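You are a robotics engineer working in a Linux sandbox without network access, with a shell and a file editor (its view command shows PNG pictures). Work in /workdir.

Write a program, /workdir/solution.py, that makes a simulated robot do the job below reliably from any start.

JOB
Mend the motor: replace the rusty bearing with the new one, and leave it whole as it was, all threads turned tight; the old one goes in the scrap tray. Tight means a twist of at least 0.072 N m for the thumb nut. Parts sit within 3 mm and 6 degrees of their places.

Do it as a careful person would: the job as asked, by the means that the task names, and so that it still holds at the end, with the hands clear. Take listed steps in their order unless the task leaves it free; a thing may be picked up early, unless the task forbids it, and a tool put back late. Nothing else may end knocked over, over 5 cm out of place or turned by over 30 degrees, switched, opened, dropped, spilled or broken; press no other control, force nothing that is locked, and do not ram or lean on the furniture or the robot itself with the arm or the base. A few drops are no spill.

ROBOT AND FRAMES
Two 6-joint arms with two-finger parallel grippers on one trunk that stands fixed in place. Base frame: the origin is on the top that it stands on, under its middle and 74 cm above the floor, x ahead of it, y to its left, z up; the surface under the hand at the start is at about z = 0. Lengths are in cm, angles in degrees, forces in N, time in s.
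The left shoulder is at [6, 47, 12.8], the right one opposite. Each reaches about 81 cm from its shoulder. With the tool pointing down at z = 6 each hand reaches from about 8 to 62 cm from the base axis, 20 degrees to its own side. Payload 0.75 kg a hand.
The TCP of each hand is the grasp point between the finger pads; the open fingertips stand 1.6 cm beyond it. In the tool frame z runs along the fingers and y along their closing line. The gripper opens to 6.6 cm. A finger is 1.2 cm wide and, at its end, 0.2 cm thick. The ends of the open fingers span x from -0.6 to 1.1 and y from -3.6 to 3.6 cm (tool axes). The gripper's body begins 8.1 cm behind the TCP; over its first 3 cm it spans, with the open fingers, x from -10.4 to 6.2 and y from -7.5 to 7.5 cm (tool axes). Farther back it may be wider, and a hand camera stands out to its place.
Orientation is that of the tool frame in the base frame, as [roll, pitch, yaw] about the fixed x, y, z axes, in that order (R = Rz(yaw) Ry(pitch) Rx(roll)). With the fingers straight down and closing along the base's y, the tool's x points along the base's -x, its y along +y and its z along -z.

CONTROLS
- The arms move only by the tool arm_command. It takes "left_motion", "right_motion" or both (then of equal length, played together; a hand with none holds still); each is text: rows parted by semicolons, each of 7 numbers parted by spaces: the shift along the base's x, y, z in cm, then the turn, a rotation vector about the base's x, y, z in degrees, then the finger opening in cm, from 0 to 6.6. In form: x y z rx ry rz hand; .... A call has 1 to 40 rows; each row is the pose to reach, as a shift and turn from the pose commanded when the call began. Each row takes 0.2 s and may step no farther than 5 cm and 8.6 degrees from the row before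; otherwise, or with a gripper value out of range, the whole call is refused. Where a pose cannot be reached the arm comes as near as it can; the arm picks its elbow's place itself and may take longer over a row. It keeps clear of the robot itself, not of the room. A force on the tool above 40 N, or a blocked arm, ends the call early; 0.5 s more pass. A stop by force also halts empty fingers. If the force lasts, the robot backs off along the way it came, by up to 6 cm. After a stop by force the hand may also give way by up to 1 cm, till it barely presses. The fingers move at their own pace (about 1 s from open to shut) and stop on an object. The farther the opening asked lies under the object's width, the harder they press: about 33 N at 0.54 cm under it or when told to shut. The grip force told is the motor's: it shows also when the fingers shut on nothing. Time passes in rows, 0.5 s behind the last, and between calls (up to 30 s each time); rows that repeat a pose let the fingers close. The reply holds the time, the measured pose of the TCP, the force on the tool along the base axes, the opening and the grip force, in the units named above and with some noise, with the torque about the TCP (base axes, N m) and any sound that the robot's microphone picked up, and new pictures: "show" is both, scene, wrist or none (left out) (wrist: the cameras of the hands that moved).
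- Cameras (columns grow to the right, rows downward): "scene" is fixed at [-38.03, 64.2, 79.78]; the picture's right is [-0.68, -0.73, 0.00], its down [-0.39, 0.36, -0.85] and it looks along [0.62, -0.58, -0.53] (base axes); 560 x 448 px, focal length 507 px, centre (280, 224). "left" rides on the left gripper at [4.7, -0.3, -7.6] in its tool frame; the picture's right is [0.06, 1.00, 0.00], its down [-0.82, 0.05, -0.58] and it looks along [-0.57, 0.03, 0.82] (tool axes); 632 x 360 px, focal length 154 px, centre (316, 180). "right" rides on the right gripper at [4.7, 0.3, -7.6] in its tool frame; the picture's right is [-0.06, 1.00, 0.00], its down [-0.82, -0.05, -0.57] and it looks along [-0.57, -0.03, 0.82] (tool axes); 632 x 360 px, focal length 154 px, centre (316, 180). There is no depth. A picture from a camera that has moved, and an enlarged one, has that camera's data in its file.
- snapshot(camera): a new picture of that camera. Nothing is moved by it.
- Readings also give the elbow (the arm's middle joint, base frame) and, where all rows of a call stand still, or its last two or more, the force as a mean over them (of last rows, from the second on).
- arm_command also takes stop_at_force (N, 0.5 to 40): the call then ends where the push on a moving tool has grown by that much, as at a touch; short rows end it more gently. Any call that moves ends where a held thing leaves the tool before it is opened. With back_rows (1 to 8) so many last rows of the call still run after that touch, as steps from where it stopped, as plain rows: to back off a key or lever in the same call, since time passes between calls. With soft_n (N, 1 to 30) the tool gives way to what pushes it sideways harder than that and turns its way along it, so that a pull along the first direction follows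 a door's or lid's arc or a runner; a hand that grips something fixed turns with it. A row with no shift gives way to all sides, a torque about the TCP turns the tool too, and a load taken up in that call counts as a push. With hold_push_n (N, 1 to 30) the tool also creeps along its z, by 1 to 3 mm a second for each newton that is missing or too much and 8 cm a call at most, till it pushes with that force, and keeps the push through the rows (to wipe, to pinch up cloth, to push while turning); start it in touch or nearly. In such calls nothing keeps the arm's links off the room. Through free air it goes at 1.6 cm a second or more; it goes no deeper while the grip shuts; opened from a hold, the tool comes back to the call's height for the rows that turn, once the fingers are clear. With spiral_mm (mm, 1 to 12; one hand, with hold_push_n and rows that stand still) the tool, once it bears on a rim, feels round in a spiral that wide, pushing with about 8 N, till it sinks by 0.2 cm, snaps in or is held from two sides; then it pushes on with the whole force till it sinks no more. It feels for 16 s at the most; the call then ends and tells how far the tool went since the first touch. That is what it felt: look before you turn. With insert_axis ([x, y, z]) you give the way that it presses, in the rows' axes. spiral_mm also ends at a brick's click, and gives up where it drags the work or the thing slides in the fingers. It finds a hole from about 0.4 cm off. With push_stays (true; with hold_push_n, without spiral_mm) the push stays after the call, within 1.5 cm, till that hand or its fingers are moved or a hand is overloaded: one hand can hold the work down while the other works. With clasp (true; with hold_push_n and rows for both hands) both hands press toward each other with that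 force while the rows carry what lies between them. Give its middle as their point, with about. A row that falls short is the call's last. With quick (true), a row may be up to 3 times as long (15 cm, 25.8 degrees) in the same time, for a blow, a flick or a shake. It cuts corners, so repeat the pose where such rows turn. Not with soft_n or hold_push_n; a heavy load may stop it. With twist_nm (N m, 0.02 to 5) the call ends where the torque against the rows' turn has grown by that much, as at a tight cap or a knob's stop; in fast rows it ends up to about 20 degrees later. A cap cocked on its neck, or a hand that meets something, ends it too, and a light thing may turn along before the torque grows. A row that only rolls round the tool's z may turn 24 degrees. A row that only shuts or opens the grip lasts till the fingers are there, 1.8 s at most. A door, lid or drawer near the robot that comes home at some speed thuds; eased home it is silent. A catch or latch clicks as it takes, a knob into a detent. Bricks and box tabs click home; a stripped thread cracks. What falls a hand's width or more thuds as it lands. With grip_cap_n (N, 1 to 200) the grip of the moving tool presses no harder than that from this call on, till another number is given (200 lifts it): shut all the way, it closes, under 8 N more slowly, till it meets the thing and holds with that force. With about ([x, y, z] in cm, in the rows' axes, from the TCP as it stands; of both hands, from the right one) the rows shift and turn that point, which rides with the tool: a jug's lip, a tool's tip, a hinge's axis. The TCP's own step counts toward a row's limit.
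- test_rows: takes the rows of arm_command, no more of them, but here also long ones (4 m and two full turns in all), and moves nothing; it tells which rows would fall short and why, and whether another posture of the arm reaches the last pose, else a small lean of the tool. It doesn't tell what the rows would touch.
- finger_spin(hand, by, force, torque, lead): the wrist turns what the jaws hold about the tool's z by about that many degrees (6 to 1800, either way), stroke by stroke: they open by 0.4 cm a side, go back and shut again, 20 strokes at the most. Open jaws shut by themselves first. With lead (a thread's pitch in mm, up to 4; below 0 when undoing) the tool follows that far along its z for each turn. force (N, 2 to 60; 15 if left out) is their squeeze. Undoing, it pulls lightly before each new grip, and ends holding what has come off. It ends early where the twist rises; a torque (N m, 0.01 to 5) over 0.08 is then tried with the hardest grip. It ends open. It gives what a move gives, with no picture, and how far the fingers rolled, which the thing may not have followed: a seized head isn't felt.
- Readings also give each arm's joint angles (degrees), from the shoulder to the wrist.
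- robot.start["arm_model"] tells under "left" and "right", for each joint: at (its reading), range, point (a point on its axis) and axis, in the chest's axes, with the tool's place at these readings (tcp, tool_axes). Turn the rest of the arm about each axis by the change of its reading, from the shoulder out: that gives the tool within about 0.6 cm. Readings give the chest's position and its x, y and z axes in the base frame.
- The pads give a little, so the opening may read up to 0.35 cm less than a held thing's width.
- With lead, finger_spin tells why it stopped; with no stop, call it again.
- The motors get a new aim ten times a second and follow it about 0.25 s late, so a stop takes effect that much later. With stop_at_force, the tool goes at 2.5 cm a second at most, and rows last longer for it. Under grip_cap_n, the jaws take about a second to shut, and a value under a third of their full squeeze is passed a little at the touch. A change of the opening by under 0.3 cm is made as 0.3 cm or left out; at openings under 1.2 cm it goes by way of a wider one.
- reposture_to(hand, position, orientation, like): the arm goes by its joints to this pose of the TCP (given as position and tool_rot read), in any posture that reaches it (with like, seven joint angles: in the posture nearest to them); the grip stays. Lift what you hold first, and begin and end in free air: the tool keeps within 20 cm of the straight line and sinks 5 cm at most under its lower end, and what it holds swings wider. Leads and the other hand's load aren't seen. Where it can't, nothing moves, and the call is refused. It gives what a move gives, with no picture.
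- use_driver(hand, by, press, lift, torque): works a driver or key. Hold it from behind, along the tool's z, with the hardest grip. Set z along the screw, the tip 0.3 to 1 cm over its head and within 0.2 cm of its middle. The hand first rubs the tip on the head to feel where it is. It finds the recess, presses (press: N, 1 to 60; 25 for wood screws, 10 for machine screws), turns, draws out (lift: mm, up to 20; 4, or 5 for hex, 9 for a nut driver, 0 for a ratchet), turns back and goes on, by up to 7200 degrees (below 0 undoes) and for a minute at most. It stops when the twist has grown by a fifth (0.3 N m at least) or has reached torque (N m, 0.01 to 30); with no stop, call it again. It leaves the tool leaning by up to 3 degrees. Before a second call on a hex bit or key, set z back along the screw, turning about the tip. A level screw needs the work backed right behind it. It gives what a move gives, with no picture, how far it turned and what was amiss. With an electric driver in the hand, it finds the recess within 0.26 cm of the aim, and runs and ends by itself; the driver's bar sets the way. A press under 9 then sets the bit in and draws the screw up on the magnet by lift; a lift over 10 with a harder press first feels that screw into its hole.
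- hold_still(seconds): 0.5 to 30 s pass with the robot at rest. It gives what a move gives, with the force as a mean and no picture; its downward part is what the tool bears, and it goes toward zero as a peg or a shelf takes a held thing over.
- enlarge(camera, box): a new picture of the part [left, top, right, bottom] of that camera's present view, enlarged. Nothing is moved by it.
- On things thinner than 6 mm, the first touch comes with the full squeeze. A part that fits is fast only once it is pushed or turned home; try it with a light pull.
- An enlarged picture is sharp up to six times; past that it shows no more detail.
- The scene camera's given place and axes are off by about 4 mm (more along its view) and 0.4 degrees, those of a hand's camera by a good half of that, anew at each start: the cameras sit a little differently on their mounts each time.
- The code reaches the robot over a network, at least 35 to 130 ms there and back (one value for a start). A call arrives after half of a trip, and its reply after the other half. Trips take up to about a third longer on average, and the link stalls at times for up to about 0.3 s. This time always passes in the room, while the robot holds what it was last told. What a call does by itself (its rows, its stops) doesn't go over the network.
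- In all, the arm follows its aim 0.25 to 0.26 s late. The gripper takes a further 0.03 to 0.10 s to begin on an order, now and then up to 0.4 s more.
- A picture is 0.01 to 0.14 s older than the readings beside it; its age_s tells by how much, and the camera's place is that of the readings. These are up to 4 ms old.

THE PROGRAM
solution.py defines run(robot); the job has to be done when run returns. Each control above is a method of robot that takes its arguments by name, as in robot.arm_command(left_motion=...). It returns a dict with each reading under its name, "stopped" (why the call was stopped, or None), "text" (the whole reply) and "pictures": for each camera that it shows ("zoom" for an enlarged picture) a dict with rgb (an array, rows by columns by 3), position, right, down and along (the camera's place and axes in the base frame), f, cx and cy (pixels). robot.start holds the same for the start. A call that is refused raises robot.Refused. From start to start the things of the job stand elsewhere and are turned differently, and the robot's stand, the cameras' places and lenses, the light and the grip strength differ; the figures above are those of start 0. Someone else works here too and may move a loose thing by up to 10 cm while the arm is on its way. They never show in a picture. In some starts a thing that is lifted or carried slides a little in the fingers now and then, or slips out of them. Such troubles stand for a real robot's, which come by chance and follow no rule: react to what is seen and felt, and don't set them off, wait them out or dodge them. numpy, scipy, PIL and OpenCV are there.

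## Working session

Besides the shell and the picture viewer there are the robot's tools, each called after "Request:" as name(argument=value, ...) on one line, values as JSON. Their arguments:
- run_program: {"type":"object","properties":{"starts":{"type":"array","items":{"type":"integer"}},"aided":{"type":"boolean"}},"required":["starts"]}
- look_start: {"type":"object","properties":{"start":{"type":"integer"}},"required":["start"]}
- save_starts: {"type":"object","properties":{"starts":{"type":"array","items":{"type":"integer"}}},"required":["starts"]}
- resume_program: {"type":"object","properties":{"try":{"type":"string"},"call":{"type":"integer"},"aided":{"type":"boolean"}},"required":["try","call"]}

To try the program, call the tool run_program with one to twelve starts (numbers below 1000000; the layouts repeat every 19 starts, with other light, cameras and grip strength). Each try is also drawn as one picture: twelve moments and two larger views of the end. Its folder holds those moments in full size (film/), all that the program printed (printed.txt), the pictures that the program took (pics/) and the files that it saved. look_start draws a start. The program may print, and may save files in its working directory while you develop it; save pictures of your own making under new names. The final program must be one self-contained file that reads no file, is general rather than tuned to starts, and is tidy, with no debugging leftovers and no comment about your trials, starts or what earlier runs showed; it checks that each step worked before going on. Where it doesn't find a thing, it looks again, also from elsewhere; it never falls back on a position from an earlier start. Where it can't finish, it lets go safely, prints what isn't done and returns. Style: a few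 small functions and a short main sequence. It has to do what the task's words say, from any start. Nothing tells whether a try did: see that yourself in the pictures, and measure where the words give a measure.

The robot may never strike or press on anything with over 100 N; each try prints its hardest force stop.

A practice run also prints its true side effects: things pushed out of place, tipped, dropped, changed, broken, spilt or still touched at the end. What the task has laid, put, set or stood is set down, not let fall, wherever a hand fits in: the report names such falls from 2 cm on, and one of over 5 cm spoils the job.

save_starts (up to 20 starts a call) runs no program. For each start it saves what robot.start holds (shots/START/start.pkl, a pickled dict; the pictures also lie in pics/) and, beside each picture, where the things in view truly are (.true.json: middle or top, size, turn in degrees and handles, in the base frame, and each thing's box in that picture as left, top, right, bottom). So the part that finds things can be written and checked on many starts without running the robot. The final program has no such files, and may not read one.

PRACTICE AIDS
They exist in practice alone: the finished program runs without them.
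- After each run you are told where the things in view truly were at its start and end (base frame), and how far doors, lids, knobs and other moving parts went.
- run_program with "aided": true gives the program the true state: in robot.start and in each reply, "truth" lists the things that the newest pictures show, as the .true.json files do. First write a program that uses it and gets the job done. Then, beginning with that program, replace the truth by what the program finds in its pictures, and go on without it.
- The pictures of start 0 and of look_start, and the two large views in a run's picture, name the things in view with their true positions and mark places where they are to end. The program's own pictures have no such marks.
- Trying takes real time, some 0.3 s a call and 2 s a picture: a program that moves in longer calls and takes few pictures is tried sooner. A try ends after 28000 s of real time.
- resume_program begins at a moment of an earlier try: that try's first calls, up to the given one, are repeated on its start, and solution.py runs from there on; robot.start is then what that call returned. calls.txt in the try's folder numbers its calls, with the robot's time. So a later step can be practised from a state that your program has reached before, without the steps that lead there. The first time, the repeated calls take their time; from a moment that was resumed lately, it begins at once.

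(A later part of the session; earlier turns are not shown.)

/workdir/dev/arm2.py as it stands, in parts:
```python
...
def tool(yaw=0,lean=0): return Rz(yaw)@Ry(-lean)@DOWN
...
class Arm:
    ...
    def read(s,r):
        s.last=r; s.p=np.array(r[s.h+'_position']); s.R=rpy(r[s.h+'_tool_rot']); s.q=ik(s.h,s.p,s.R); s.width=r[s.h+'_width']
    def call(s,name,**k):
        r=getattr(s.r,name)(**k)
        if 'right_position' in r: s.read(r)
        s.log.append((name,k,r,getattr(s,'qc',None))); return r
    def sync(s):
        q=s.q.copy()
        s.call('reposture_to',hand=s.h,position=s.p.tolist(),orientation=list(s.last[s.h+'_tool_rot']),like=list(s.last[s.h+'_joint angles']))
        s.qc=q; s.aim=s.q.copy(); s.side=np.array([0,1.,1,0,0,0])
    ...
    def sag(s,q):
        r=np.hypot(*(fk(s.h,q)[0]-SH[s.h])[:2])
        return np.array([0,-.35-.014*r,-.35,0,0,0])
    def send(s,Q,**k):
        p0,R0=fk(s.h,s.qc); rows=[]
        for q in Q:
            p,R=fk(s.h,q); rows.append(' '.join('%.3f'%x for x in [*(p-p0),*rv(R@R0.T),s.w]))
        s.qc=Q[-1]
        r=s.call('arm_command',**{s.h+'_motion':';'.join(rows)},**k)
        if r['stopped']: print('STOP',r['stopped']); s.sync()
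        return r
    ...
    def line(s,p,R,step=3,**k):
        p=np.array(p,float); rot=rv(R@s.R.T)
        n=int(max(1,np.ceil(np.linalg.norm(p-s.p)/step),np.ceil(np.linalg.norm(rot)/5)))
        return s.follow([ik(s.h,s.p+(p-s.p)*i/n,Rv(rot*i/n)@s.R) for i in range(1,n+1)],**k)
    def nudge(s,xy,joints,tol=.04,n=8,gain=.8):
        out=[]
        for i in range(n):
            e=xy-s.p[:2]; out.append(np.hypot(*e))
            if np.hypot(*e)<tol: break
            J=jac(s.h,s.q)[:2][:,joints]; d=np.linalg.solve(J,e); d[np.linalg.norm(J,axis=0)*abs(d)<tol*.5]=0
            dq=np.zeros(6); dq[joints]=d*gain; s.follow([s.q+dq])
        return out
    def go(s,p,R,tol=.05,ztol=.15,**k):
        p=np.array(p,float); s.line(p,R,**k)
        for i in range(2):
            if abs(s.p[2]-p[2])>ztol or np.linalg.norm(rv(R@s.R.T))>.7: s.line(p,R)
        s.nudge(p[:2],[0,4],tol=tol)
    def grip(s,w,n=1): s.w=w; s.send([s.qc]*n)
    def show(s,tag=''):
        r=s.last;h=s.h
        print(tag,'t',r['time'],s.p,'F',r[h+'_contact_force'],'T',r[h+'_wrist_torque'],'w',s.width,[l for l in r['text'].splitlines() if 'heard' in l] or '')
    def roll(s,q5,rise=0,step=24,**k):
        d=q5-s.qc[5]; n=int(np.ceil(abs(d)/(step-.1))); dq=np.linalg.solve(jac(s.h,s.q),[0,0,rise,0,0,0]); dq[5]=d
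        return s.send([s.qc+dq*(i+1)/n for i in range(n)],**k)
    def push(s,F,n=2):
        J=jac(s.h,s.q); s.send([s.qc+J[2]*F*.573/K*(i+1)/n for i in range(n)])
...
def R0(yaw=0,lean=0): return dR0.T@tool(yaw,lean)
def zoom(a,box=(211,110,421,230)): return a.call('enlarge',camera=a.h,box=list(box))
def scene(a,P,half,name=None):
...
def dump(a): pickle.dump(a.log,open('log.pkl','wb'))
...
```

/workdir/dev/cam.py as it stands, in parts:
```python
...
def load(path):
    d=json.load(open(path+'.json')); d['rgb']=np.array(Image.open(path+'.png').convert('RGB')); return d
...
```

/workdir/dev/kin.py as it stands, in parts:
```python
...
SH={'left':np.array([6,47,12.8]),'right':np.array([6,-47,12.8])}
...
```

```bash
cd /workdir; head -42 runs/021_start0/printed.txt | cut -c1-150
```

```text
grip t 560.2 [ 34.96 -19.89   1.9 ] F [1.4, -1.1, 0.3] T [0.13, -0.18, 0.03] w 1.53 
     thumb nut [34.5, -19.3, 0.9] 141.0 0
     thumb nut [30.5, -1.1, 14.4] 143.0 1
     thumb nut [30.4, -1.0, 14.0] 143.0 1
down t 570.3 [31.06 -1.97 14.99] F [6.0, 11.0, 3.1] T [-0.21, 0.15, 0.02] w 1.53 
down t 571.1 [31.14 -1.82 14.73] F [5.7, 11.1, 3.5] T [-0.24, 0.03, -0.01] w 1.53 
down t 571.8 [31.11 -1.91 14.51] F [3.8, 9.1, 1.6] T [-0.18, 0.13, 0.03] w 1.53 
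down t 572.6 [31.11 -1.89 14.08] F [6.4, 13.8, 6.0] T [-0.25, 0.14, -0.06] w 1.53 
down t 573.4 [31.09 -1.88 14.1 ] F [1.2, 2.6, 9.6] T [-0.1, 0.27, 0.05] w 1.53 
     thumb nut [30.4, -1.0, 13.0] 143.0 0
turned t 575.6 [31.08 -1.91 14.04] F [1.7, 6.4, 16.3] T [-0.23, 0.11, 0.01] w 1.53 
     thumb nut [30.4, -1.0, 12.9] -8.0 0
regrip t 581.1 [31.46 -1.61 13.34] F [4.4, 8.7, 5.1] T [-0.34, -0.11, -0.04] w 1.32 
turned t 584.5 [31.17 -1.42 13.39] F [0.1, 4.0, 0.3] T [-0.07, 0.23, 0.05] w 1.34 
     thumb nut [30.4, -1.0, 12.9] 34.0 0
regrip t 590.1 [31.15 -1.81 13.39] F [1.3, 4.3, 1.7] T [-0.1, 0.12, -0.04] w 1.39 
turned t 593.4 [31.09 -1.87 13.37] F [-0.2, -1.8, 1.7] T [-0.01, 0.5, 0.13] w 1.45 
     thumb nut [30.4, -1.0, 12.8] 67.0 0
regrip t 598.8 [31.49 -1.59 13.18] F [7.5, 13.5, 2.8] T [-0.23, -0.04, -0.05] w 1.34 
STOP stopped in row 9 (right hand): the force on the tool passed its limit at 49 N (the readings are from after the stop); the commanded pose is now t
turned t 601.8 [30.83 -3.05 13.24] F [-0.4, -0.9, 4.4] T [-0.15, 0.01, -0.02] w 0.99 
     thumb nut [30.4, -1.0, 12.8] -69.0 0
regrip t 606.2 [31.16 -1.84 12.92] F [12.6, 27.6, -0.5] T [0.11, 0.02, -0.41] w 1.91 
STOP stopped in row 9 (right hand): the arm was blocked (hand on something outside); the commanded pose is now the measured one
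turned t 609.3 [30.92 -3.11 12.96] F [-2.8, -4.6, 6.0] T [0.08, -0.22, 0.21] w 0.99 
     thumb nut [30.4, -1.0, 12.8] -4.0 0
STOP stopped in row 1 (right hand): the force on the tool passed its limit at 50 N (the readings are from after the stop); the commanded pose is now t
regrip t 614.3 [31.93 -1.93 12.42] F [-0.6, -1.2, 1.4] T [0.05, -0.06, -0.01] w 2.73 
STOP stopped in row 8 (right hand): the force on the tool passed its limit at 73 N (the readings are from after the stop); the commanded pose is now t
turned t 617.0 [31.27 -3.45 12.48] F [-1.4, -2.7, 4.4] T [0.32, -0.05, 0.07] w 0.84 
     thumb nut [30.4, -1.0, 12.8] 39.0 0
STOP stopped in row 6 (right hand): the force on the tool passed its limit at 50 N (the readings are from after the stop); the commanded pose is now t
regrip t 621.9 [32.18 -1.8  11.64] F [3.0, 10.2, -0.2] T [-0.28, 0.12, -0.06] w 1.2 
       -120 e5 0.40 -0.06        -80 e5 1.86 0.42 STOP stopped in row 2 (right hand): the force on the tool passed its limit at 49 N (the readings are
       -40 e5 0.06 0.02 STOP stopped in row 3 (right hand): the force on the tool passed its limit at 62 N (the readings are from after the stop); the
       0 e5 0.60 0.11 STOP stopped in row 3 (right hand): the arm was blocked (hand on something outside); the commanded pose is now the measured one
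       40 e5 0.25 0.01        80 e5 0.97 0.16        120 e5 1.11 0.13        160 e5 1.01 0.08 
     thumb nut [30.4, -1.0, 12.8] -173.0 0
regrip t 638.8 [31.12 -5.58 12.12] F [-1.2, -8.8, 0.0] T [0.28, -0.2, 0.0] w 0.0 
       -120 e5 0.79 0.0        -80 e5 0.69 -0.02        -40 e5 0.79 -0.01        0 e5 0.55 -0.03        40 e5 0.88 0.0        80 e5 1.28 0.11        1
     thumb nut [30.4, -1.0, 12.8] -131.0 0
regrip t 652.4 [31.06 -5.53 12.1 ] F [2.3, -0.3, 4.6] T [0.32, -0.18, -0.05] w 0.0 
```

```bash
cd /workdir
python3 - <<'EOF'
s=open('/workdir/dev/arm2.py').read()
s=s.replace("    def push(s,F,n=2):","""    def relax(s):
        qc=s.q+s.sag(s.q); n=int(max(1,np.ceil(abs(qc-s.qc).max()/1.5))); s.side=np.zeros(6); s.send([s.qc+(qc-s.qc)*(i+1)/n for i in range(n)])
    def push(s,F,n=2):""")
open('/workdir/dev/arm2.py','w').write(s)
EOF
cat > solution.py <<'EOF'
import sys,os,time
sys.path.insert(0,'/workdir/dev')
from arm2 import *
def run(robot):
    a=Arm(robot,'right'); R=R0(50); a.w=2.8
    p=np.array([34.5,-19.2,2.1])+[.45,-.7,.15]
    a.line(p+[0,0,18],R); a.go(p+[0,0,3],R); a.go(p,R); a.grip(0); a.show('grip')
    a.line(p+[0,0,15],R); a.line([31.2,-2,17],R); a.roll(-160); R=a.R; a.go([31.2,-2,15.8],R); t=scene(a,[30.4,-1,14],4,'thumb nut')
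    xy=a.p[:2]+[30.4,-1]-t['centre'][:2]
    a.go([*xy,15.5],R); t=scene(a,[30.4,-1,14],4,'thumb nut')
    for i in range(7):
        a.line([*xy,a.p[2]-.3],R); a.show('down')
        if a.last['right_contact_force'][2]>8: break
    scene(a,[30.4,-1,14],4,'thumb nut')
    for i in range(10):
        if i:
            a.relax(); a.grip(2.8); a.roll(-160); a.show('back')
            if abs(a.p[2]-14.15)>.2: a.line([*xy,14.15],a.R)
            a.nudge(xy,[0,4],tol=.1); a.grip(0)
        if i<6: a.roll(160,rise=-.07); a.show('turned')
        else:
            for q5 in range(-120,161,40):
                a.roll(q5,rise=-.01); print(' %.2f/%.2f'%(a.qc[5]-a.q[5],a.last['right_wrist_torque'][2]),[l for l in a.last['text'].splitlines() if 'heard' in l] or '',end='')
            print()
        scene(a,[30.4,-1,14],4,'thumb nut')
    a.relax(); a.grip(2.8); a.line(a.p+[0,0,6],a.R); a.roll(0); scene(a,[30.4,-1,14],4,'thumb nut')
    dump(a)
EOF
```

```text
(no output)
```

Request:
resume_program(try="020_start0", call=517, aided=true)

```text
start 0: the program ran to its end; ended at 726 s after 159 calls; force stops 11, the hardest at 70 N; side effects: none; picture: runs/022_start0/film.png
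truly, at the start (base frame, cm): new bearing middle [9.5, -6.6, 0.8], turned -85.0 degrees; fan wheel middle [25.0, -1.0, 14.8], turned -90.0 degrees; fan cowl middle [25.0, -1.0, 14.3], turned -90.0 degrees; scrap tray top [22.8, -25.6, 0.4], turned 146.0 degrees; scrap tray middle [22.8, -25.6, 1.4], turned 146.0 degrees; leaflet middle [49.1, -6.4, 13.3], turned -87.0 degrees
truly, at the end (base frame, cm): end shield middle [25.7, -0.9, 12.1], turned -90.0 degrees; fan wheel middle [4.3, -27.2, 1.1], turned -91.0 degrees; thumb nut middle [32.1, -25.1, 0.8], turned 105.0 degrees; thumb nut middle [30.4, -1.0, 12.5], turned -70.0 degrees; thumb nut middle [30.9, -13.7, 0.9], turned 146.0 degrees; fan collar middle [14.0, -18.3, 0.6], turned -92.0 degrees; fan cowl middle [34.6, -40.1, 5.1], turned -91.0 degrees; rusty bearing middle [22.6, -26.4, 1.2], turned -90.0 degrees; scrap tray top [22.2, -26.4, 0.4], turned 138.0 degrees; leaflet middle [49.1, -6.4, 13.3], turned -87.0 degrees; scrap tray middle [22.2, -26.4, 1.4], turned 138.0 degrees
se is now the measured one
 -0.03/-0.02  0.56/0.04  1.89/0.32  0.92/0.05  1.82/0.39 STOP stopped in row 2 (right hand): the force on the tool passed its limit at 51 N (the readings are from after the stop); the commanded pose is now the measured one
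 0.08/-0.02  0.96/-0.04  1.14/0.31 
     thumb nut [30.4, -1.0, 12.5] -86.0 0
back t 692.8 [32.84 -4.63 13.21] F [7.6, 2.1, 2.1] T [0.29, -0.03, -0.04] w 2.73 
STOP stopped in row 2 (right hand): the force on the tool passed its limit at 40 N (the readings are from after the stop); the commanded pose is now the measured one
STOP stopped in row 1 (right hand): the force on the tool passed its limit at 55 N (the readings are from after the stop); the commanded pose is now the measured one
STOP stopped in row 1 (right hand): the force on the tool passed its limit at 53 N (the readings are from after the stop); the commanded pose is now the measured one
STOP stopped in row 1 (right hand): the force on the tool passed its limit at 56 N (the readings are from after the stop); the commanded pose is now the measured one
STOP stopped in row 3 (right hand): the force on the tool passed its limit at 65 N (the readings are from after the stop); the commanded pose is now the measured one
 0.22/0.06 STOP stopped in row 3 (right hand): the force on the tool passed its limit at 70 N (the readings are from after the stop); the commanded pose is now the measured one
 0.14/0.11 STOP stopped in row 3 (right hand): the arm was blocked (hand on something outside); the commanded pose is now the measured one
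 0.50/0.28 STOP stopped in row 3 (right hand): the arm was blocked (hand on something outside); the commanded pose is now the measured one
 0.37/0.06 STOP stopped in row 4 (right hand): the force on the tool passed its limit at 57 N (the readings are from after the stop); the commanded pose is now the measured one
 0.09/0.07 STOP stopped in row 3 (right hand): the force on the tool passed its limit at 48 N (the readings are from after the stop); the commanded pose is now the measured one
 0.25/0.17 STOP stopped in row 3 (right hand): the force on the tool passed its limit at 61 N (the readings are from after the stop); the commanded pose is now the measured one
 0.03/0.04 STOP stopped in row 3 (right hand): the force on the tool passed its limit at 59 N (the readings are from after the stop); the commanded pose is now the measured one
 -0.02/0.03 
     thumb nut [30.4, -1.0, 12.5] -70.0 0
     thumb nut [30.4, -1.0, 12.5] -70.0 0
```

```bash
cd /workdir; head -32 runs/022_start0/printed.txt | cut -c1-130
```

```text
grip t 557.8 [ 34.98 -19.89   2.1 ] F [-3.6, -4.0, 2.2] T [0.04, -0.08, 0.03] w 1.53 
     thumb nut [30.6, -1.1, 14.6] -49.0 2
     thumb nut [30.3, -1.0, 14.3] -50.0 2
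down t 568.7 [31.12 -1.84 15.57] F [1.1, 3.4, 3.0] T [-0.21, 0.02, -0.05] w 1.53 
down t 569.4 [31.05 -1.94 15.22] F [2.1, 3.7, 3.8] T [-0.19, 0.15, 0.03] w 1.53 
down t 570.2 [30.99 -1.94 15.1 ] F [1.2, 2.1, 4.8] T [-0.25, 0.05, 0.01] w 1.53 
down t 571.0 [31.02 -1.9  14.81] F [-0.2, 2.6, 3.5] T [-0.2, 0.17, 0.0] w 1.53 
down t 571.7 [31.05 -1.94 14.27] F [8.1, 14.9, 4.7] T [-0.3, 0.08, -0.01] w 1.53 
down t 572.5 [31.05 -1.94 14.27] F [8.0, 12.5, 6.7] T [-0.26, 0.19, 0.0] w 1.53 
down t 573.2 [31.03 -1.93 14.3 ] F [1.6, -0.9, 7.1] T [-0.39, 0.06, -0.03] w 1.53 
     thumb nut [30.4, -1.0, 13.0] -48.0 0
turned t 576.7 [31.06 -1.96 14.2 ] F [2.0, 2.8, 14.4] T [-0.3, 0.03, 0.02] w 1.53 
     thumb nut [30.4, -1.0, 12.9] -5.0 0
back t 581.8 [31.09 -1.98 14.19] F [-3.1, -7.0, -3.3] T [0.2, -0.05, -0.01] w 2.83 
turned t 587.1 [31.07 -1.94 14.11] F [-4.0, -6.7, 0.1] T [0.06, -0.25, 0.04] w 1.51 
     thumb nut [30.4, -1.0, 12.8] 35.0 0
back t 592.5 [31.08 -1.92 14.12] F [2.1, 7.0, 2.4] T [-0.22, 0.15, -0.03] w 2.81 
turned t 597.0 [31.09 -1.89 14.07] F [0.0, -0.2, -0.3] T [-0.14, 0.01, 0.0] w 1.53 
     thumb nut [30.4, -1.0, 12.8] 75.0 0
back t 602.1 [31.12 -1.89 14.23] F [1.5, 4.0, 3.4] T [-0.23, 0.12, -0.02] w 2.83 
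turned t 607.4 [31.08 -1.88 14.12] F [6.3, 8.0, 5.3] T [-0.23, 0.22, 0.01] w 1.51 
     thumb nut [30.4, -1.0, 12.7] 117.0 0
back t 612.5 [31.15 -1.88 14.1 ] F [0.4, 0.5, 0.3] T [-0.05, 0.04, -0.01] w 2.81 
turned t 617.8 [31.09 -1.93 14.05] F [2.2, 1.8, 0.0] T [-0.19, -0.01, 0.01] w 1.51 
     thumb nut [30.4, -1.0, 12.6] 157.0 0
back t 623.0 [31.11 -1.95 14.13] F [-1.4, -0.6, -0.4] T [-0.04, -0.04, -0.03] w 2.81 
turned t 628.2 [31.08 -1.93 14.06] F [5.6, 10.2, 7.8] T [-0.3, 0.13, 0.02] w 1.53 
     thumb nut [30.4, -1.0, 12.6] -163.0 0
back t 633.3 [31.09 -2.   14.03] F [0.2, 1.4, 1.2] T [-0.14, 0.06, -0.02] w 2.83 
 0.69/0.01  0.76/0.02  0.21/0.03  0.90/0.06  0.88/0.00  0.41/0.05  1.67/0.23  1.50/0.22 
     thumb nut [30.4, -1.0, 12.5] -74.0 0
back t 648.3 [31.1  -1.71 14.17] F [3.0, 5.5, 3.2] T [-0.21, 0.17, -0.04] w 2.83 
```

```bash
cd /workdir; sed -n 33,40p runs/022_start0/printed.txt | cut -c1-200; grep -n "64[0-9]\.[0-9] s" runs/022_start0/calls.txt | tr '\n' ';'; python3 - <<'EOF'
import pickle,numpy as np
L=pickle.load(open('runs/022_start0/log.pkl','rb'))
for n,k,r,qc in L:
    if 'right_position' in r and 634<r['time']<660: print(r['time'],r['right_position'],r['right_joint angles'][-1],r['right_contact_force'],r['right_wrist_torque'],r['right_width'],[l for l in r['text'].splitlines() if 'heard' in l])
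EOF
```

```text
 1.15/0.19  1.37/0.21  1.04/0.11  1.84/0.26  1.12/0.14 STOP stopped in row 2 (right hand): the held thing left the tool; the commanded pose is now the measured one
 -0.05/0.02  0.81/0.07  0.74/-0.02 
     thumb nut [30.4, -1.0, 12.5] -78.0 0
STOP stopped in row 9 (right hand): the arm was blocked (hand on something outside); the commanded pose is now the measured one
back t 668.7 [29.22 -1.45 14.03] F [-1.2, -0.6, 4.7] T [0.09, -0.01, -0.26] w 2.94 
STOP stopped in row 7 (right hand): the held thing left the tool; the commanded pose is now the measured one
 -0.03/-0.02  0.56/0.04  1.89/0.32  0.92/0.05  1.82/0.39 STOP stopped in row 2 (right hand): the force on the tool passed its limit at 51 N (the readings are from after the stop); the commanded pose i
 0.08/-0.02  0.96/-0.04  1.14/0.31 
594:594 640.0 s arm_command;595:595 641.0 s arm_command;596:596 642.0 s arm_command;597:597 643.0 s arm_command;598:598 643.0 s enlarge;599:599 644.0 s arm_command;600:600 644.9 s arm_command;601:601 648.3 s arm_command;602:602 649.2 s arm_command;634.1 [31.08, -1.92, 14.12] -159.9 [-4.9, -10.0, -4.7] [0.1, -0.1, 0.0] 2.83 []
635.0 [31.06, -1.92, 14.12] -159.9 [1.2, -0.2, 0.7] [-0.17, 0.17, -0.03] 1.51 []
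636.0 [31.05, -1.9, 14.11] -120.7 [4.3, 7.1, 7.1] [-0.32, 0.23, 0.01] 1.51 []
637.0 [31.06, -1.88, 14.1] -80.7 [4.7, 9.9, 4.9] [-0.34, 0.22, 0.02] 1.51 []
638.0 [31.08, -1.86, 14.09] -40.3 [0.8, -1.3, -0.5] [-0.31, 0.26, 0.03] 1.51 []
639.0 [31.11, -1.87, 14.09] -0.9 [-0.7, -3.5, 0.1] [-0.16, 0.11, 0.06] 1.51 []
640.0 [31.12, -1.89, 14.08] 39.1 [0.8, 1.1, 0.2] [-0.12, -0.03, 0.0] 1.51 []
641.0 [31.13, -1.91, 14.08] 79.6 [1.5, -0.9, 0.1] [0.0, -0.05, 0.05] 1.51 []
642.0 [31.08, -1.89, 14.04] 118.3 [5.7, 9.0, 10.9] [-0.32, 0.12, 0.23] 1.53 []
643.0 [31.1, -1.69, 14.02] 158.4 [6.7, 11.6, 4.7] [-0.23, 0.26, 0.22] 1.53 []
644.0 [31.1, -1.69, 14.02] 158.8 [5.9, 12.2, 9.1] [-0.27, 0.15, -0.06] 1.53 []
644.9 [31.06, -1.69, 14.02] 158.4 [-3.4, -7.0, -3.4] [0.2, -0.2, 0.0] 2.83 []
648.3 [31.1, -1.71, 14.17] -159.2 [3.0, 5.5, 3.2] [-0.21, 0.17, -0.04] 2.83 []
649.2 [31.04, -1.83, 14.05] -160.0 [-2.4, -5.2, -2.2] [0.25, -0.07, 0.01] 2.83 []
650.1 [31.01, -1.92, 14.18] -160.0 [-6.8, -12.1, -1.5] [0.21, -0.18, -0.02] 1.53 []
651.1 [31.03, -1.89, 14.14] -121.3 [-2.1, -3.4, -0.2] [0.1, -0.12, 0.19] 1.53 []
652.1 [30.9, -1.74, 14.11] -81.5 [4.6, 9.7, 4.3] [-0.28, 0.22, 0.21] 1.55 []
653.0 [31.09, -1.85, 14.09] -41.0 [0.2, 0.6, 0.2] [-0.01, 0.02, 0.11] 1.53 []
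654.0 [30.89, -2.21, 14.12] -1.9 [-6.4, -9.9, 1.8] [0.14, -0.12, 0.26] 1.49 []
655.0 [30.53, -2.07, 14.12] 38.8 [-4.5, -5.2, 4.1] [0.07, 0.02, 0.14] 1.39 []
656.5 [29.75, -1.41, 14.04] 79.4 [1.3, 2.7, 1.2] [-0.2, 0.07, -0.02] 0.0 []
657.3 [29.72, -1.41, 13.8] 79.4 [-0.5, -1.1, 3.2] [-0.02, -0.08, 0.02] 0.0 []
658.3 [29.43, -1.2, 13.63] 119.2 [-1.6, 2.2, 2.4] [-0.12, 0.07, 0.07] 0.0 []
659.2 [29.6, -1.35, 13.55] 159.2 [-2.4, -1.2, 2.2] [0.03, 0.02, -0.02] 0.0 []
```

```bash
cd /workdir
cat > solution.py <<'EOF'
import sys,os,time
sys.path.insert(0,'/workdir/dev')
from arm2 import *
def run(robot):
    a=Arm(robot,'right'); a.line(a.p+[0,0,7],a.R); a.roll(10); R=R0(50)
    def fetch(name,x,y,z,w,off,zc):
        a.w=w; p=np.array([x,y,z])+off
        a.line([22,-16,22],R); a.line([*p[:2],22],R); a.go(p+[0,0,3],R); a.go(p,R); zoom(a); a.grip(0); a.show('grip'); t=scene(a,[x,y,1],6,name)
        a.line([*p[:2],14],R); a.line([22,-16,zc],R); a.line([25.8,-2,zc],R); a.go([25.8,-2,zc-1.5],R); t=scene(a,[25,-1,19],6,name); zoom(a)
        return a.p[:2]+[25,-1]-t['centre'][:2]
    def down(xy,z,fm=9):
        for i in range(14):
            a.line([*xy,a.p[2]-.4],R); print(' %.2f/%.0f'%(a.p[2],a.last['right_contact_force'][2]),end='')
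            if a.last['right_contact_force'][2]>fm or a.p[2]<z: break
        print()
    xy=fetch('fan wheel',4.3,-27.2,2.3,3.4,[.5,-.2,.15],22.5)+[.15,0]
    a.go([*xy,20.2],R); scene(a,[25,-1,18],6,'fan wheel'); down(xy,15); scene(a,[25,-1,15],6,'fan wheel'); a.relax(); a.grip(3.4); a.line([*xy,22],R); scene(a,[25,-1,15],6,'fan wheel')
    xy=fetch('fan collar',14,-18.3,2.0,3.2,[.6,-.4,.15],21.5)+[0,.15]
    a.go([*xy,19.6],R); scene(a,[25,-1,18],4,'fan collar'); down(xy,15,14); scene(a,[25,-1,16],4,'fan collar'); a.relax(); a.grip(3.2); a.line([*xy,20.5],R); scene(a,[25,-1,16],4,'fan collar')
    a.grip(1.1); a.go([*xy,20],R); down(xy,18); 
    for i in range(4): a.push(-6); a.show('push')
    scene(a,[25,-1,16],4,'fan collar'); a.relax(); a.line([*xy,22],R); scene(a,[25,-1,16],4,'fan collar'); zoom(a)
    dump(a)
EOF
```

```text
(no output)
```

Request:
resume_program(try="022_start0", call=601, aided=true)

```text
start 0: the program ran to its end; ended at 735 s after 108 calls; force stops 3, the hardest at 76 N; side effects: none; picture: runs/023_start0/film.png
truly, at the start (base frame, cm): new bearing middle [9.5, -6.6, 0.8], turned -85.0 degrees; fan wheel middle [25.0, -1.0, 14.8], turned -90.0 degrees; fan cowl middle [25.0, -1.0, 14.3], turned -90.0 degrees; scrap tray top [22.8, -25.6, 0.4], turned 146.0 degrees; scrap tray middle [22.8, -25.6, 1.4], turned 146.0 degrees; leaflet middle [49.1, -6.4, 13.3], turned -87.0 degrees
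truly, at the end (base frame, cm): end shield middle [25.7, -1.0, 12.1], turned -89.0 degrees; fan wheel middle [25.0, -1.0, 14.8], turned -95.0 degrees; thumb nut middle [32.1, -25.1, 0.8], turned 105.0 degrees; thumb nut middle [30.4, -1.0, 12.5], turned -74.0 degrees; thumb nut middle [30.9, -13.7, 0.9], turned 146.0 degrees; fan collar middle [25.0, -1.0, 16.5], turned -88.0 degrees; fan cowl middle [34.6, -40.1, 5.1], turned -91.0 degrees; rusty bearing middle [22.6, -26.4, 1.2], turned -90.0 degrees; scrap tray top [22.2, -26.4, 0.4], turned 138.0 degrees; leaflet middle [49.1, -6.4, 13.3], turned -87.0 degrees; scrap tray middle [22.2, -26.4, 1.4], turned 138.0 degrees
STOP stopped in row 1 (right hand): the force on the tool passed its limit at 73 N (the readings are from after the stop); the commanded pose is now the measured one
STOP stopped in row 1 (right hand): the force on the tool passed its limit at 76 N (the readings are from after the stop); the commanded pose is now the measured one
grip t 668.5 [  4.84 -27.63   2.83] F [2.1, 1.9, 9.3] T [0.26, 0.1, 0.07] w 1.93 
     fan wheel [3.8, -26.4, 1.1] -95.0 0
     fan wheel [25.4, -0.5, 19.0] -95.0 2
     fan wheel [25.1, -1.0, 18.6] -95.0 3
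 20.22/-1 20.06/4 19.65/8 19.64/11
     fan wheel [25.1, -1.0, 18.0] -95.0 2
     fan wheel [25.0, -1.0, 14.8] -95.0 0
grip t 699.9 [ 14.61 -18.66   1.91] F [1.3, 4.5, 0.0] T [-0.21, -0.01, 0.02] w 1.85 
     fan collar [13.6, -17.9, 0.6] -89.0 0
     fan collar [24.9, -1.2, 18.5] -86.0 1
     fan collar [25.0, -0.8, 17.9] -86.0 0
 19.06/5 19.05/8 19.05/16
     fan collar [25.0, -0.9, 17.4] -86.0 0
     fan collar [25.0, -1.0, 16.7] -88.0 0
 19.63/4 19.52/2 19.28/4 19.06/8 19.05/17
push t 729.2 [25.91 -1.76 19.05] F [0.6, 0.2, 17.3] T [-0.17, 0.03, 0.0] w 1.15 
push t 730.2 [25.89 -1.79 18.96] F [1.0, -1.1, 19.1] T [-0.18, 0.16, 0.04] w 1.15 ['heard: snap']
push t 731.2 [25.88 -1.78 18.97] F [1.6, -0.3, 23.5] T [-0.13, -0.11, 0.05] w 1.15 
STOP stopped in row 2 (right hand): the force on the tool passed its limit at 40 N (the readings are from after the stop); the commanded pose is now the measured one
push t 733.1 [25.9  -1.77 18.96] F [-0.8, -1.8, 4.2] T [0.11, -0.05, -0.01] w 1.15 
     fan collar [25.0, -1.0, 16.5] -88.0 0
     fan collar [25.0, -1.0, 16.5] -88.0 0
```

```bash
cd /workdir
python3 - <<'EOF'
import pickle,numpy as np
L=pickle.load(open('/workdir/runs/023_start0/log.pkl','rb'))
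print([(r['time'],r['right_position']) for n,k,r,qc in L if 'right_position' in r and 672<r['time']<683])
EOF
grep -E " (67[5-9]|68[0-2])\.[0-9] s" runs/023_start0/calls.txt | tr '\n' ';'
cat > solution.py <<'EOF'
import sys,os,time
sys.path.insert(0,'/workdir/dev')
from arm2 import *
def run(robot):
    a=Arm(robot,'right'); a.w=0; R=R0(50); t=scene(a,[25,-1,19],6,'fan wheel'); xy=a.p[:2]+[25,-1]-t['centre'][:2]; dz=a.p[2]-t['centre'][2]
    for off in ((0,0),(.15,0),(0,-.3),(-.3,.1),(.3,.3)):
        a.go([*xy+off,18.5+dz],R); scene(a,[25,-1,18],6,'fan wheel'); t0=a.last['time']
        r=a.send([a.qc]*3,hold_push_n=4,spiral_mm=4); a.show('spiral %.1f s'%(r['time']-t0)); print([l for l in r['text'].splitlines() if not l.startswith(('left','right','chest','time'))]); scene(a,[25,-1,18],6,'fan wheel')
        a.sync(); a.line([*a.p[:2],19+dz],R,step=1); t=scene(a,[25,-1,19],6,'fan wheel'); xy=a.p[:2]+[25,-1]-t['centre'][:2]; dz=a.p[2]-t['centre'][2]
    dump(a)
EOF
```

```text
[(672.2, [21.7, -16.22, 22.85]), (673.8, [26.09, -2.11, 22.36]), (674.6, [25.81, -1.86, 21.2]), (675.4, [25.85, -1.85, 20.63]), (676.1, [25.83, -1.96, 20.7]), (677.0, [25.64, -2.44, 20.3]), (678.0, [25.6, -2.56, 20.3]), (678.8, [25.59, -2.58, 20.3]), (679.5, [25.57, -2.49, 20.22]), (680.3, [25.6, -2.5, 20.22]), (681.1, [25.6, -2.46, 20.06]), (681.9, [25.49, -2.48, 19.65]), (682.6, [25.48, -2.48, 19.64])]
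627 675.4 s arm_command;628 676.1 s arm_command;629 676.2 s enlarge;630 676.3 s enlarge;631 677.0 s arm_command;632 678.0 s arm_command;633 678.8 s arm_command;634 679.5 s arm_command;635 679.6 s enlarge;636 680.3 s arm_command;637 681.1 s arm_command;638 681.9 s arm_command;639 682.6 s arm_command;640 682.7 s enlarge;
```

Request:
resume_program(try="023_start0", call=630, aided=true)

```text
start 0: the program ran to its end; ended at 748 s after 59 calls; force stops 2, the hardest at 76 N; side effects: mo fan is still touched; picture: runs/024_start0/film.png
truly, at the start (base frame, cm): new bearing middle [9.5, -6.6, 0.8], turned -85.0 degrees; fan wheel middle [25.0, -1.0, 14.8], turned -90.0 degrees; fan cowl middle [25.0, -1.0, 14.3], turned -90.0 degrees; scrap tray top [22.8, -25.6, 0.4], turned 146.0 degrees; scrap tray middle [22.8, -25.6, 1.4], turned 146.0 degrees; leaflet middle [49.1, -6.4, 13.3], turned -87.0 degrees
truly, at the end (base frame, cm): end shield middle [25.7, -1.0, 12.1], turned -89.0 degrees; fan wheel middle [26.0, 0.3, 18.8], turned -86.0 degrees; thumb nut middle [32.1, -25.1, 0.8], turned 105.0 degrees; thumb nut middle [30.9, -13.7, 0.9], turned 146.0 degrees; fan collar middle [14.0, -18.3, 0.6], turned -92.0 degrees; fan cowl middle [34.6, -40.1, 5.1], turned -91.0 degrees; rusty bearing middle [22.6, -26.4, 1.2], turned -90.0 degrees; scrap tray top [22.2, -26.4, 0.4], turned 138.0 degrees; leaflet middle [49.1, -6.4, 13.3], turned -87.0 degrees; scrap tray middle [22.2, -26.4, 1.4], turned 138.0 degrees
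ow 3 (right hand): it sank and bears again, or is held from two sides; the commanded pose is now the measured one']
     fan wheel [25.0, -1.1, 17.3] -96.0 6
     fan wheel [25.1, -1.2, 18.5] -95.0 2
     fan wheel [25.1, -1.0, 18.5] -95.0 3
STOP stopped in row 3 (right hand): it sank and bears again, or is held from two sides; the commanded pose is now the measured one
spiral 6.9 s t 702.9 [25.37 -2.49 16.42] F [-1.0, -1.9, 4.7] T [0.13, -0.1, 0.03] w 1.87 
['the right tool went since the first touch: [-0.18, -0.24, -3.38]', 'stops so far: 3, the hardest at 76 N', 'stopped in row 3 (right hand): it sank and bears again, or is held from two sides; the commanded pose is now the measured one']
     fan wheel [25.0, -1.0, 14.8] -98.0 1
     fan wheel [25.0, -1.0, 18.5] -98.0 1
     fan wheel [25.0, -1.2, 18.6] -98.0 1
STOP stopped in row 3 (right hand): it sank and bears again, or is held from two sides; the commanded pose is now the measured one
spiral 10.9 s t 723.1 [25.26 -2.69 16.31] F [-0.7, -3.1, 4.2] T [0.08, -0.04, -0.01] w 1.72 
['the right tool went since the first touch: [-0.09, 0.16, -3.35]', 'stops so far: 3, the hardest at 76 N', 'stopped in row 3 (right hand): it sank and bears again, or is held from two sides; the commanded pose is now the measured one']
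     fan wheel [25.0, -1.0, 14.8] -100.0 1
     fan wheel [25.0, -1.1, 18.5] -100.0 1
     fan wheel [24.7, -0.9, 18.5] -100.0 1
STOP stopped in row 3 (right hand): it sank and bears again, or is held from two sides; the commanded pose is now the measured one
spiral 7.7 s t 735.6 [25.06 -2.97 18.97] F [0.0, -1.3, 4.6] T [-0.07, 0.05, -0.03] w 1.68 
['the right tool went since the first touch: [0.16, -0.54, -0.73]', 'stops so far: 3, the hardest at 76 N', 'stopped in row 3 (right hand): it sank and bears again, or is held from two sides; the commanded pose is now the measured one']
     fan wheel [24.9, -1.1, 17.5] -100.0 9
     fan wheel [24.9, -1.2, 18.6] -101.0 8
     fan wheel [25.3, -0.6, 18.5] -101.0 8
STOP stopped in row 3 (right hand): the held thing left the tool; the commanded pose is now the measured one
spiral 6.7 s t 745.7 [25.53 -2.1  19.1 ] F [-0.7, -1.7, 5.4] T [0.02, 0.02, 0.02] w 0.06 
['the right tool went since the first touch: [-0.05, 0.23, -0.6]', 'stops so far: 3, the hardest at 76 N', 'stopped in row 3 (right hand): the held thing left the tool; the commanded pose is now the measured one']
     fan wheel [26.0, 0.4, 18.0] -86.0 2
     fan wheel [26.0, 0.3, 18.8] -86.0 3
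```

```bash
cd /workdir; tail -1 runs/023_start0/calls.txt
cat > solution.py <<'EOF'
import sys,os,time
sys.path.insert(0,'/workdir/dev')
from arm2 import *
def run(robot):
    a=Arm(robot,'right'); R=R0(60); a.w=5
    p=np.array([34.6,-40.1,10.1])+[-.2,-.5,.15]
    a.line([25,-20,22],R); a.line([*p[:2],20],R); a.go(p+[0,0,3.5],R); zoom(a); a.line(p,R,step=.7); zoom(a); a.grip(0); a.show('grip'); zoom(a); t=scene(a,[34.6,-40.1,5],9,'fan cowl')
    a.line([*p[:2],20],R); a.line([25,-20,29],R); a.line([25.8,-2,29.5],R); a.go([25.8,-2,28.7],R); a.show(); t=scene(a,[25,-1,19],10,'fan cowl'); zoom(a,(180,70,452,225))
    xy=a.p[:2]+[25,-1]-t['centre'][:2]
    a.line([*xy,24.5],R,step=1); a.go([*xy,24],R); t=scene(a,[25,-1,15],10,'fan cowl'); xy=a.p[:2]+[25,-1]-t['centre'][:2]+[.15,0]
    for i in range(16):
        a.line([*xy,a.p[2]-.5],R); print(' %.2f/%.0f'%(a.p[2],a.last['right_contact_force'][2]),end='')
        if a.last['right_contact_force'][2]>9: break
    print(); scene(a,[25,-1,14],10,'fan cowl'); a.relax(); a.grip(5); a.line([*xy,23],R); scene(a,[25,-1,14],10,'fan cowl'); a.grip(0.8); a.go([*xy,22.3],R)
    for i in range(6):
        a.line([*xy,a.p[2]-.3],R); print(' %.2f/%.0f'%(a.p[2],a.last['right_contact_force'][2]),end='')
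        if a.last['right_contact_force'][2]>9: break
    for i in range(5):
        a.push(-5); a.show('push')
        if a.last['right_contact_force'][2]>28: break
    a.relax(); a.line([*xy,26],R); scene(a,[25,-1,14],10,'fan cowl'); zoom(a,(211,70,421,190))
    dump(a)
EOF
```

```text
709 735.2 s enlarge
```

Request:
resume_program(try="023_start0", call=709, aided=true)

```text
start 0: the program ran to its end; ended at 800 s after 81 calls; force stops 1, the hardest at 40 N; side effects: none; picture: runs/025_start0/film.png
truly, at the start (base frame, cm): new bearing middle [9.5, -6.6, 0.8], turned -85.0 degrees; fan wheel middle [25.0, -1.0, 14.8], turned -90.0 degrees; fan cowl middle [25.0, -1.0, 14.3], turned -90.0 degrees; scrap tray top [22.8, -25.6, 0.4], turned 146.0 degrees; scrap tray middle [22.8, -25.6, 1.4], turned 146.0 degrees; leaflet middle [49.1, -6.4, 13.3], turned -87.0 degrees
truly, at the end (base frame, cm): end shield middle [25.7, -1.0, 12.1], turned -89.0 degrees; fan wheel middle [25.0, -1.0, 14.8], turned -91.0 degrees; thumb nut middle [32.1, -25.1, 0.8], turned 105.0 degrees; thumb nut middle [30.4, -1.0, 12.5], turned -74.0 degrees; thumb nut middle [30.9, -13.7, 0.9], turned 146.0 degrees; fan cowl middle [25.0, -1.0, 14.3], turned -88.0 degrees; rusty bearing middle [22.6, -26.4, 1.2], turned -90.0 degrees; scrap tray top [22.2, -26.4, 0.4], turned 138.0 degrees; leaflet middle [49.1, -6.4, 13.3], turned -87.0 degrees; scrap tray middle [22.2, -26.4, 1.4], turned 138.0 degrees
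grip t 747.1 [ 34.41 -40.56  10.44] F [3.1, 0.9, 7.9] T [-0.15, 0.26, 0.1] w 2.9 
     fan cowl [34.4, -40.0, 5.1] -91.0 0
 t 759.3 [25.8  -1.98 27.03] F [4.9, 11.8, 3.3] T [0.11, -0.11, 0.01] w 2.9 
     fan cowl [25.2, 0.0, 21.7] -89.0 8
     fan cowl [24.9, -1.8, 18.0] -88.0 1
 23.04/3 22.40/2 21.95/3 21.10/-5 22.45/-8 22.47/-8 22.80/-9 23.66/-4 21.81/5 21.31/3 21.15/4 20.84/5 20.59/1 20.21/3 19.98/9
     fan cowl [25.1, -1.1, 14.4] -88.0 1
     fan cowl [25.0, -1.0, 14.4] -88.0 0
 22.12/5 21.95/4 21.85/3 21.59/6 21.22/8 21.21/9push t 794.0 [25.86 -2.32 21.23] F [4.8, 13.9, 13.6] T [-0.25, 0.06, -0.03] w 0.84 
push t 794.9 [25.84 -2.35 21.23] F [3.9, 8.6, 10.5] T [-0.14, 0.05, 0.02] w 0.84 
push t 795.9 [25.83 -2.36 21.22] F [2.1, 4.0, 13.7] T [0.13, -0.15, -0.02] w 0.84 
push t 796.9 [25.74 -2.4  21.16] F [4.8, 11.9, 21.8] T [-0.26, -0.05, -0.04] w 0.84 
push t 797.8 [25.82 -2.31 21.11] F [2.0, 6.9, 17.8] T [-0.1, -0.09, 0.05] w 0.82 ['heard: snap']
     fan cowl [25.0, -1.0, 14.3] -88.0 0
```

```bash
cd /workdir
python3 - <<'EOF'
import json,pickle,numpy as np,glob
np.set_printoptions(precision=1,suppress=True,linewidth=200)
for s in range(19):
    T={}
    for f in glob.glob(f'shots/{s}/pics/*.true.json'):
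        for t in json.load(open(f))['things']:
            if 'centre' in t: T[t['name']]=t
    m=np.array(T['fan cowl']['centre'][:2]); b=np.array(T.get('new bearing',{'centre':[np.nan]*3})['centre'][:2]); t=np.array(T['scrap tray']['centre'][:2]); l=T['leaflet']
    print(s,m,'brg',b,'rel',b-m,'|post| %.1f'%np.hypot(*b),'rR %.0f'%np.hypot(*(b-[6,-47])),'tray',t,T['scrap tray']['yaw'],'rel',t-m,'rR %.0f'%np.hypot(*(t-[6,-47])),'b-t %.1f'%np.hypot(*(b-t)),'leaf',np.array(l['centre'][:2])-m,l['yaw'])
st=pickle.load(open('shots/0/start.pkl','rb')); print([j['range'] for j in st['arm_model']['right']['joints']] if 'joints' in st['arm_model']['right'] else st['arm_model']['right'])
EOF
```

```text
0 [25. -1.] brg [ 9.5 -6.6] rel [-15.5  -5.6] |post| 11.6 rR 41 tray [ 22.8 -25.6] 146.0 rel [ -2.2 -24.6] rR 27 b-t 23.2 leaf [24.1 -5.4] -87.0
1 [30.  4.] brg [ 26.3 -12.2] rel [ -3.7 -16.2] |post| 29.0 rR 40 tray [ 37.4 -21.8] -65.0 rel [  7.4 -25.8] rR 40 b-t 14.7 leaf [23.3  8.6] -88.0
2 [25.  4.] brg [  4.1 -19.2] rel [-20.9 -23.2] |post| 19.6 rR 28 tray [ 31.2 -19.5] 88.0 rel [  6.2 -23.5] rR 37 b-t 27.1 leaf [25.7 -3.6] -96.0
3 [30.  4.] brg [ 24.8 -10.1] rel [ -5.2 -14.1] |post| 26.8 rR 41 tray [ 36.6 -18. ] 171.0 rel [  6.6 -22. ] rR 42 b-t 14.2 leaf [26.2  7.5] -92.0
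4 [30. -1.] brg [10.6 -2. ] rel [-19.4  -1. ] |post| 10.8 rR 45 tray [ 29.6 -19.4] -111.0 rel [ -0.4 -18.4] rR 36 b-t 25.8 leaf [26.8 -7.4] -86.0
5 [35.  4.] brg [20.4 -3.3] rel [-14.6  -7.3] |post| 20.7 rR 46 tray [ 28.6 -24.4] -117.0 rel [ -6.4 -28.4] rR 32 b-t 22.6 leaf [25.8  8.3] -94.0
6 [35. -1.] brg [ 44.2 -11. ] rel [  9.2 -10. ] |post| 45.5 rR 52 tray [ 33.  -25.4] 60.0 rel [ -2.  -24.4] rR 35 b-t 18.2 leaf [26.5  1.2] -89.0
7 [20.  4.] brg [22.4 17.4] rel [ 2.4 13.4] |post| 28.4 rR 66 tray [ 25.9 -15. ] 114.0 rel [  5.9 -19. ] rR 38 b-t 32.6 leaf [26.6  3.2] -90.0
8 [30.  4.] brg [ 26.4 -14.2] rel [ -3.6 -18.2] |post| 30.0 rR 39 tray [ 33.1 -34.3] -74.0 rel [  3.1 -38.3] rR 30 b-t 21.2 leaf [24.9 -5.4] -92.0
9 [30.  4.] brg [ 38.1 -12.7] rel [  8.1 -16.7] |post| 40.2 rR 47 tray [ 35.7 -26.6] -107.0 rel [  5.7 -30.6] rR 36 b-t 14.1 leaf [20.9  9.8] -87.0
10 [30. -1.] brg [ 26.  -15.6] rel [ -4.  -14.6] |post| 30.3 rR 37 tray [ 15.6 -12.7] -96.0 rel [-14.4 -11.7] rR 36 b-t 10.8 leaf [24.4  5.2] -84.0
11 [25.  4.] brg [ 23.8 -13.4] rel [ -1.2 -17.4] |post| 27.3 rR 38 tray [ -0.2 -16.7] 13.0 rel [-25.2 -20.7] rR 31 b-t 24.2 leaf [23.5 -1. ] -84.0
12 [35. -1.] brg [ 39.6 -17.8] rel [  4.6 -16.8] |post| 43.4 rR 45 tray [ 15.9 -10.9] 104.0 rel [-19.1  -9.9] rR 37 b-t 24.7 leaf [23.5  4.2] -88.0
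13 [35.  4.] brg [17.5 -2.3] rel [-17.5  -6.3] |post| 17.7 rR 46 tray [ 39.5 -14.5] 36.0 rel [  4.5 -18.5] rR 47 b-t 25.2 leaf [27.2  2.3] -88.0
14 [30.  4.] brg [ 31.7 -12. ] rel [  1.7 -16. ] |post| 33.9 rR 43 tray [ 21.3 -20.6] -82.0 rel [ -8.7 -24.6] rR 31 b-t 13.5 leaf [23.8  3.3] -89.0
15 [35. -6.] brg [ 42.6 -17.3] rel [  7.6 -11.3] |post| 46.0 rR 47 tray [13.5 -9.1] -15.0 rel [-21.5  -3.1] rR 39 b-t 30.2 leaf [24.4  1.2] -97.0
16 [30.  4.] brg [36.1 -9.1] rel [  6.1 -13.1] |post| 37.2 rR 48 tray [ 15. -10.] 16.0 rel [-15. -14.] rR 38 b-t 21.1 leaf [22.2  2.7] -92.0
17 [25.  4.] brg [ 27.  -14.9] rel [  2.  -18.9] |post| 30.8 rR 38 tray [ 35.1 -33.5] -60.0 rel [ 10.1 -37.5] rR 32 b-t 20.3 leaf [19.6  5. ] -89.0
18 [30.  4.] brg [22.5 16.2] rel [-7.5 12.2] |post| 27.7 rR 65 tray [ 28.7 -33.4] -79.0 rel [ -1.3 -37.4] rR 26 b-t 50.0 leaf [24.8  3.8] -94.0
{'at': [48.84, -2.74, 0.0, 74.28, -0.03, 109.05, 48.74], 'range': [[-175.0, 175.0], [-104.0, 70.0], [0.0, 0.0], [2.0, 178.0], [-175.0, 175.0], [-105.0, 126.0], [-175.0, 175.0]], 'point': [[6.0, -47.0, -4.8], [6.0, -47.0, 0.0], [6.0, -47.0, 0.0], [8.97, -43.6, 30.25], [21.46, -29.32, 36.59], [27.7, -22.18, 39.76], [27.63, -22.26, 29.28]], 'axis': [[0.0, 0.0, 1.0], [-0.7529, 0.6582, 0.0], [0.0, 0.0, 0.0], [-0.7529, 0.6582, 0.0], [0.6243, 0.7141, 0.3167], [-0.7528, 0.6583, -0.0005], [-0.0064, -0.0081, -0.9999]], 'slides': [False, False, False, False, False, False, False], 'tcp': [27.58, -22.34, 19.78], 'tool_axes': [[-1.0, -0.0007, 0.0056], [-0.0008, 1.0, -0.0081], [-0.0056, -0.0081, -1.0]]}
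```

```bash
cd /workdir; python3 - <<'EOF'
import pickle
L=pickle.load(open('runs/014_start0/log.pkl','rb'))['log']
S={}
for n,k,r in L:
    for t in r.get('truth',[]):
        if t.get('tilt')==0 and 'centre' in t: S.setdefault(t['name'],(t['size'],t['foot_top_z'],t.get('handles')))
print(S)
z=[r for n,k,r in L if n=='enlarge'][-2]['pictures']['zoom']; print({k:v for k,v in z.items() if k!='rgb'})
EOF
cat > solution.py <<'EOF'
import sys,os,time
sys.path.insert(0,'/workdir/dev')
from arm2 import *
def run(robot):
    T={t['name']:t for t in robot.start['truth'] if 'centre' in t}; m=np.array(T['fan cowl']['centre'][:2])
    A={h:Arm(robot,h) for h in ('left','right')}; out=[]
    home=lambda a:a.line((26,np.sign(SH[a.h][1])*44,33),tool(0),step=4)
    for a in A.values(): home(a)
    for h,a in A.items():
        v=m-SH[h][:2]; r=np.linalg.norm(v); az=np.degrees(np.arctan2(v[1],v[0])); sg=np.sign(SH[h][1])
        for rr,da,z,yaw,lean in ((28,25,30,-25,10),(38,0,32,0,0),(42,-12,31,45,0),(42,12,31,-45,0),(r-2,0,26,0,25),(r-3,0,24,0,15),(44,0,22.5,0,0),(33,0,17,0,0),(24,0,14,0,20),(24,30,30,-25,0)):
            if sg>0: da,yaw=-da,-yaw
            if rr<30: da,yaw=-da,-yaw
            b=np.radians(az+da); p=np.array([*SH[h][:2]+rr*np.array([np.cos(b),np.sin(b)]),z])
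            a.line(p,tool(az+da+yaw,lean),step=4)
            c=a.call('snapshot',camera=h)['pictures'][h]
            P=np.array([[*m+[i,j],k] for i in(-1,1) for j in(-1,1) for k in (0,1)],float); P[:,:2]=m+(P[:,:2]-m)*np.where(P[:,2:]>0,6,10); P[:,2]*=19
            X=(P-c['position'])@np.array([c['right'],c['down'],c['along']]).T; uv=np.array([c['cx'],c['cy']])+c['f']*X[:,:2]/np.maximum(X[:,2:],3)
            lo,hi=np.maximum(uv.min(0)-12,0),np.minimum(uv.max(0)+12,[632,360]); hh=min(180,max((hi-lo)[1],(hi-lo)[0]*360/632)/2); hw=np.array([hh*632/360,hh]); cc=np.clip((lo+hi)/2,hw,[632,360]-hw)
            zr=a.call('enlarge',camera=h,box=[int(x) for x in [*cc-hw,*cc+hw]])
            out.append(dict(h=h,q=a.q,qc=a.qc,w=a.width,full=c,zoom=zr['pictures']['zoom'],truth=zr['truth'],m=m))
        home(a); out[-1]['tips']=zoom(a,(250,118,386,195))['pictures']['zoom']
    pickle.dump(dict(views=out,start=robot.start),open('cal.pkl','wb'))
EOF
```

```text
{'new bearing': ([3.2, 3.2, 1.6], [0.0, 1.6], None), 'fan wheel': ([10.4, 10.4, 2.2], [13.7, 15.9], None), 'fan cowl': ([13.3, 13.3, 10.1], [9.2, 19.3], None), 'leaflet': ([42.0, 19.3, 26.5], [0.0, 26.5], None), 'scrap tray': ([13.0, 10.0, 2.8], [0.0, 2.8], None), 'end shield': ([11.3, 10.8, 2.9], [10.6, 13.5], None), 'thumb nut': ([1.7, 1.7, 1.8], [11.6, 13.4], None), 'fan collar': ([2.0, 2.0, 1.2], [15.9, 17.1], None), 'rusty bearing': ([3.2, 3.2, 1.6], [11.4, 13.0], None)}
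{'position': array([23.51, -5.71, 27.82]), 'right': array([-0.8628,  0.5041, -0.0366]), 'down': array([0.4107, 0.7415, 0.5305]), 'along': array([ 0.2946,  0.4426, -0.847 ]), 'f': 462.4, 'cx': 316.0, 'cy': 330.0, 'age_s': 0.031}
```

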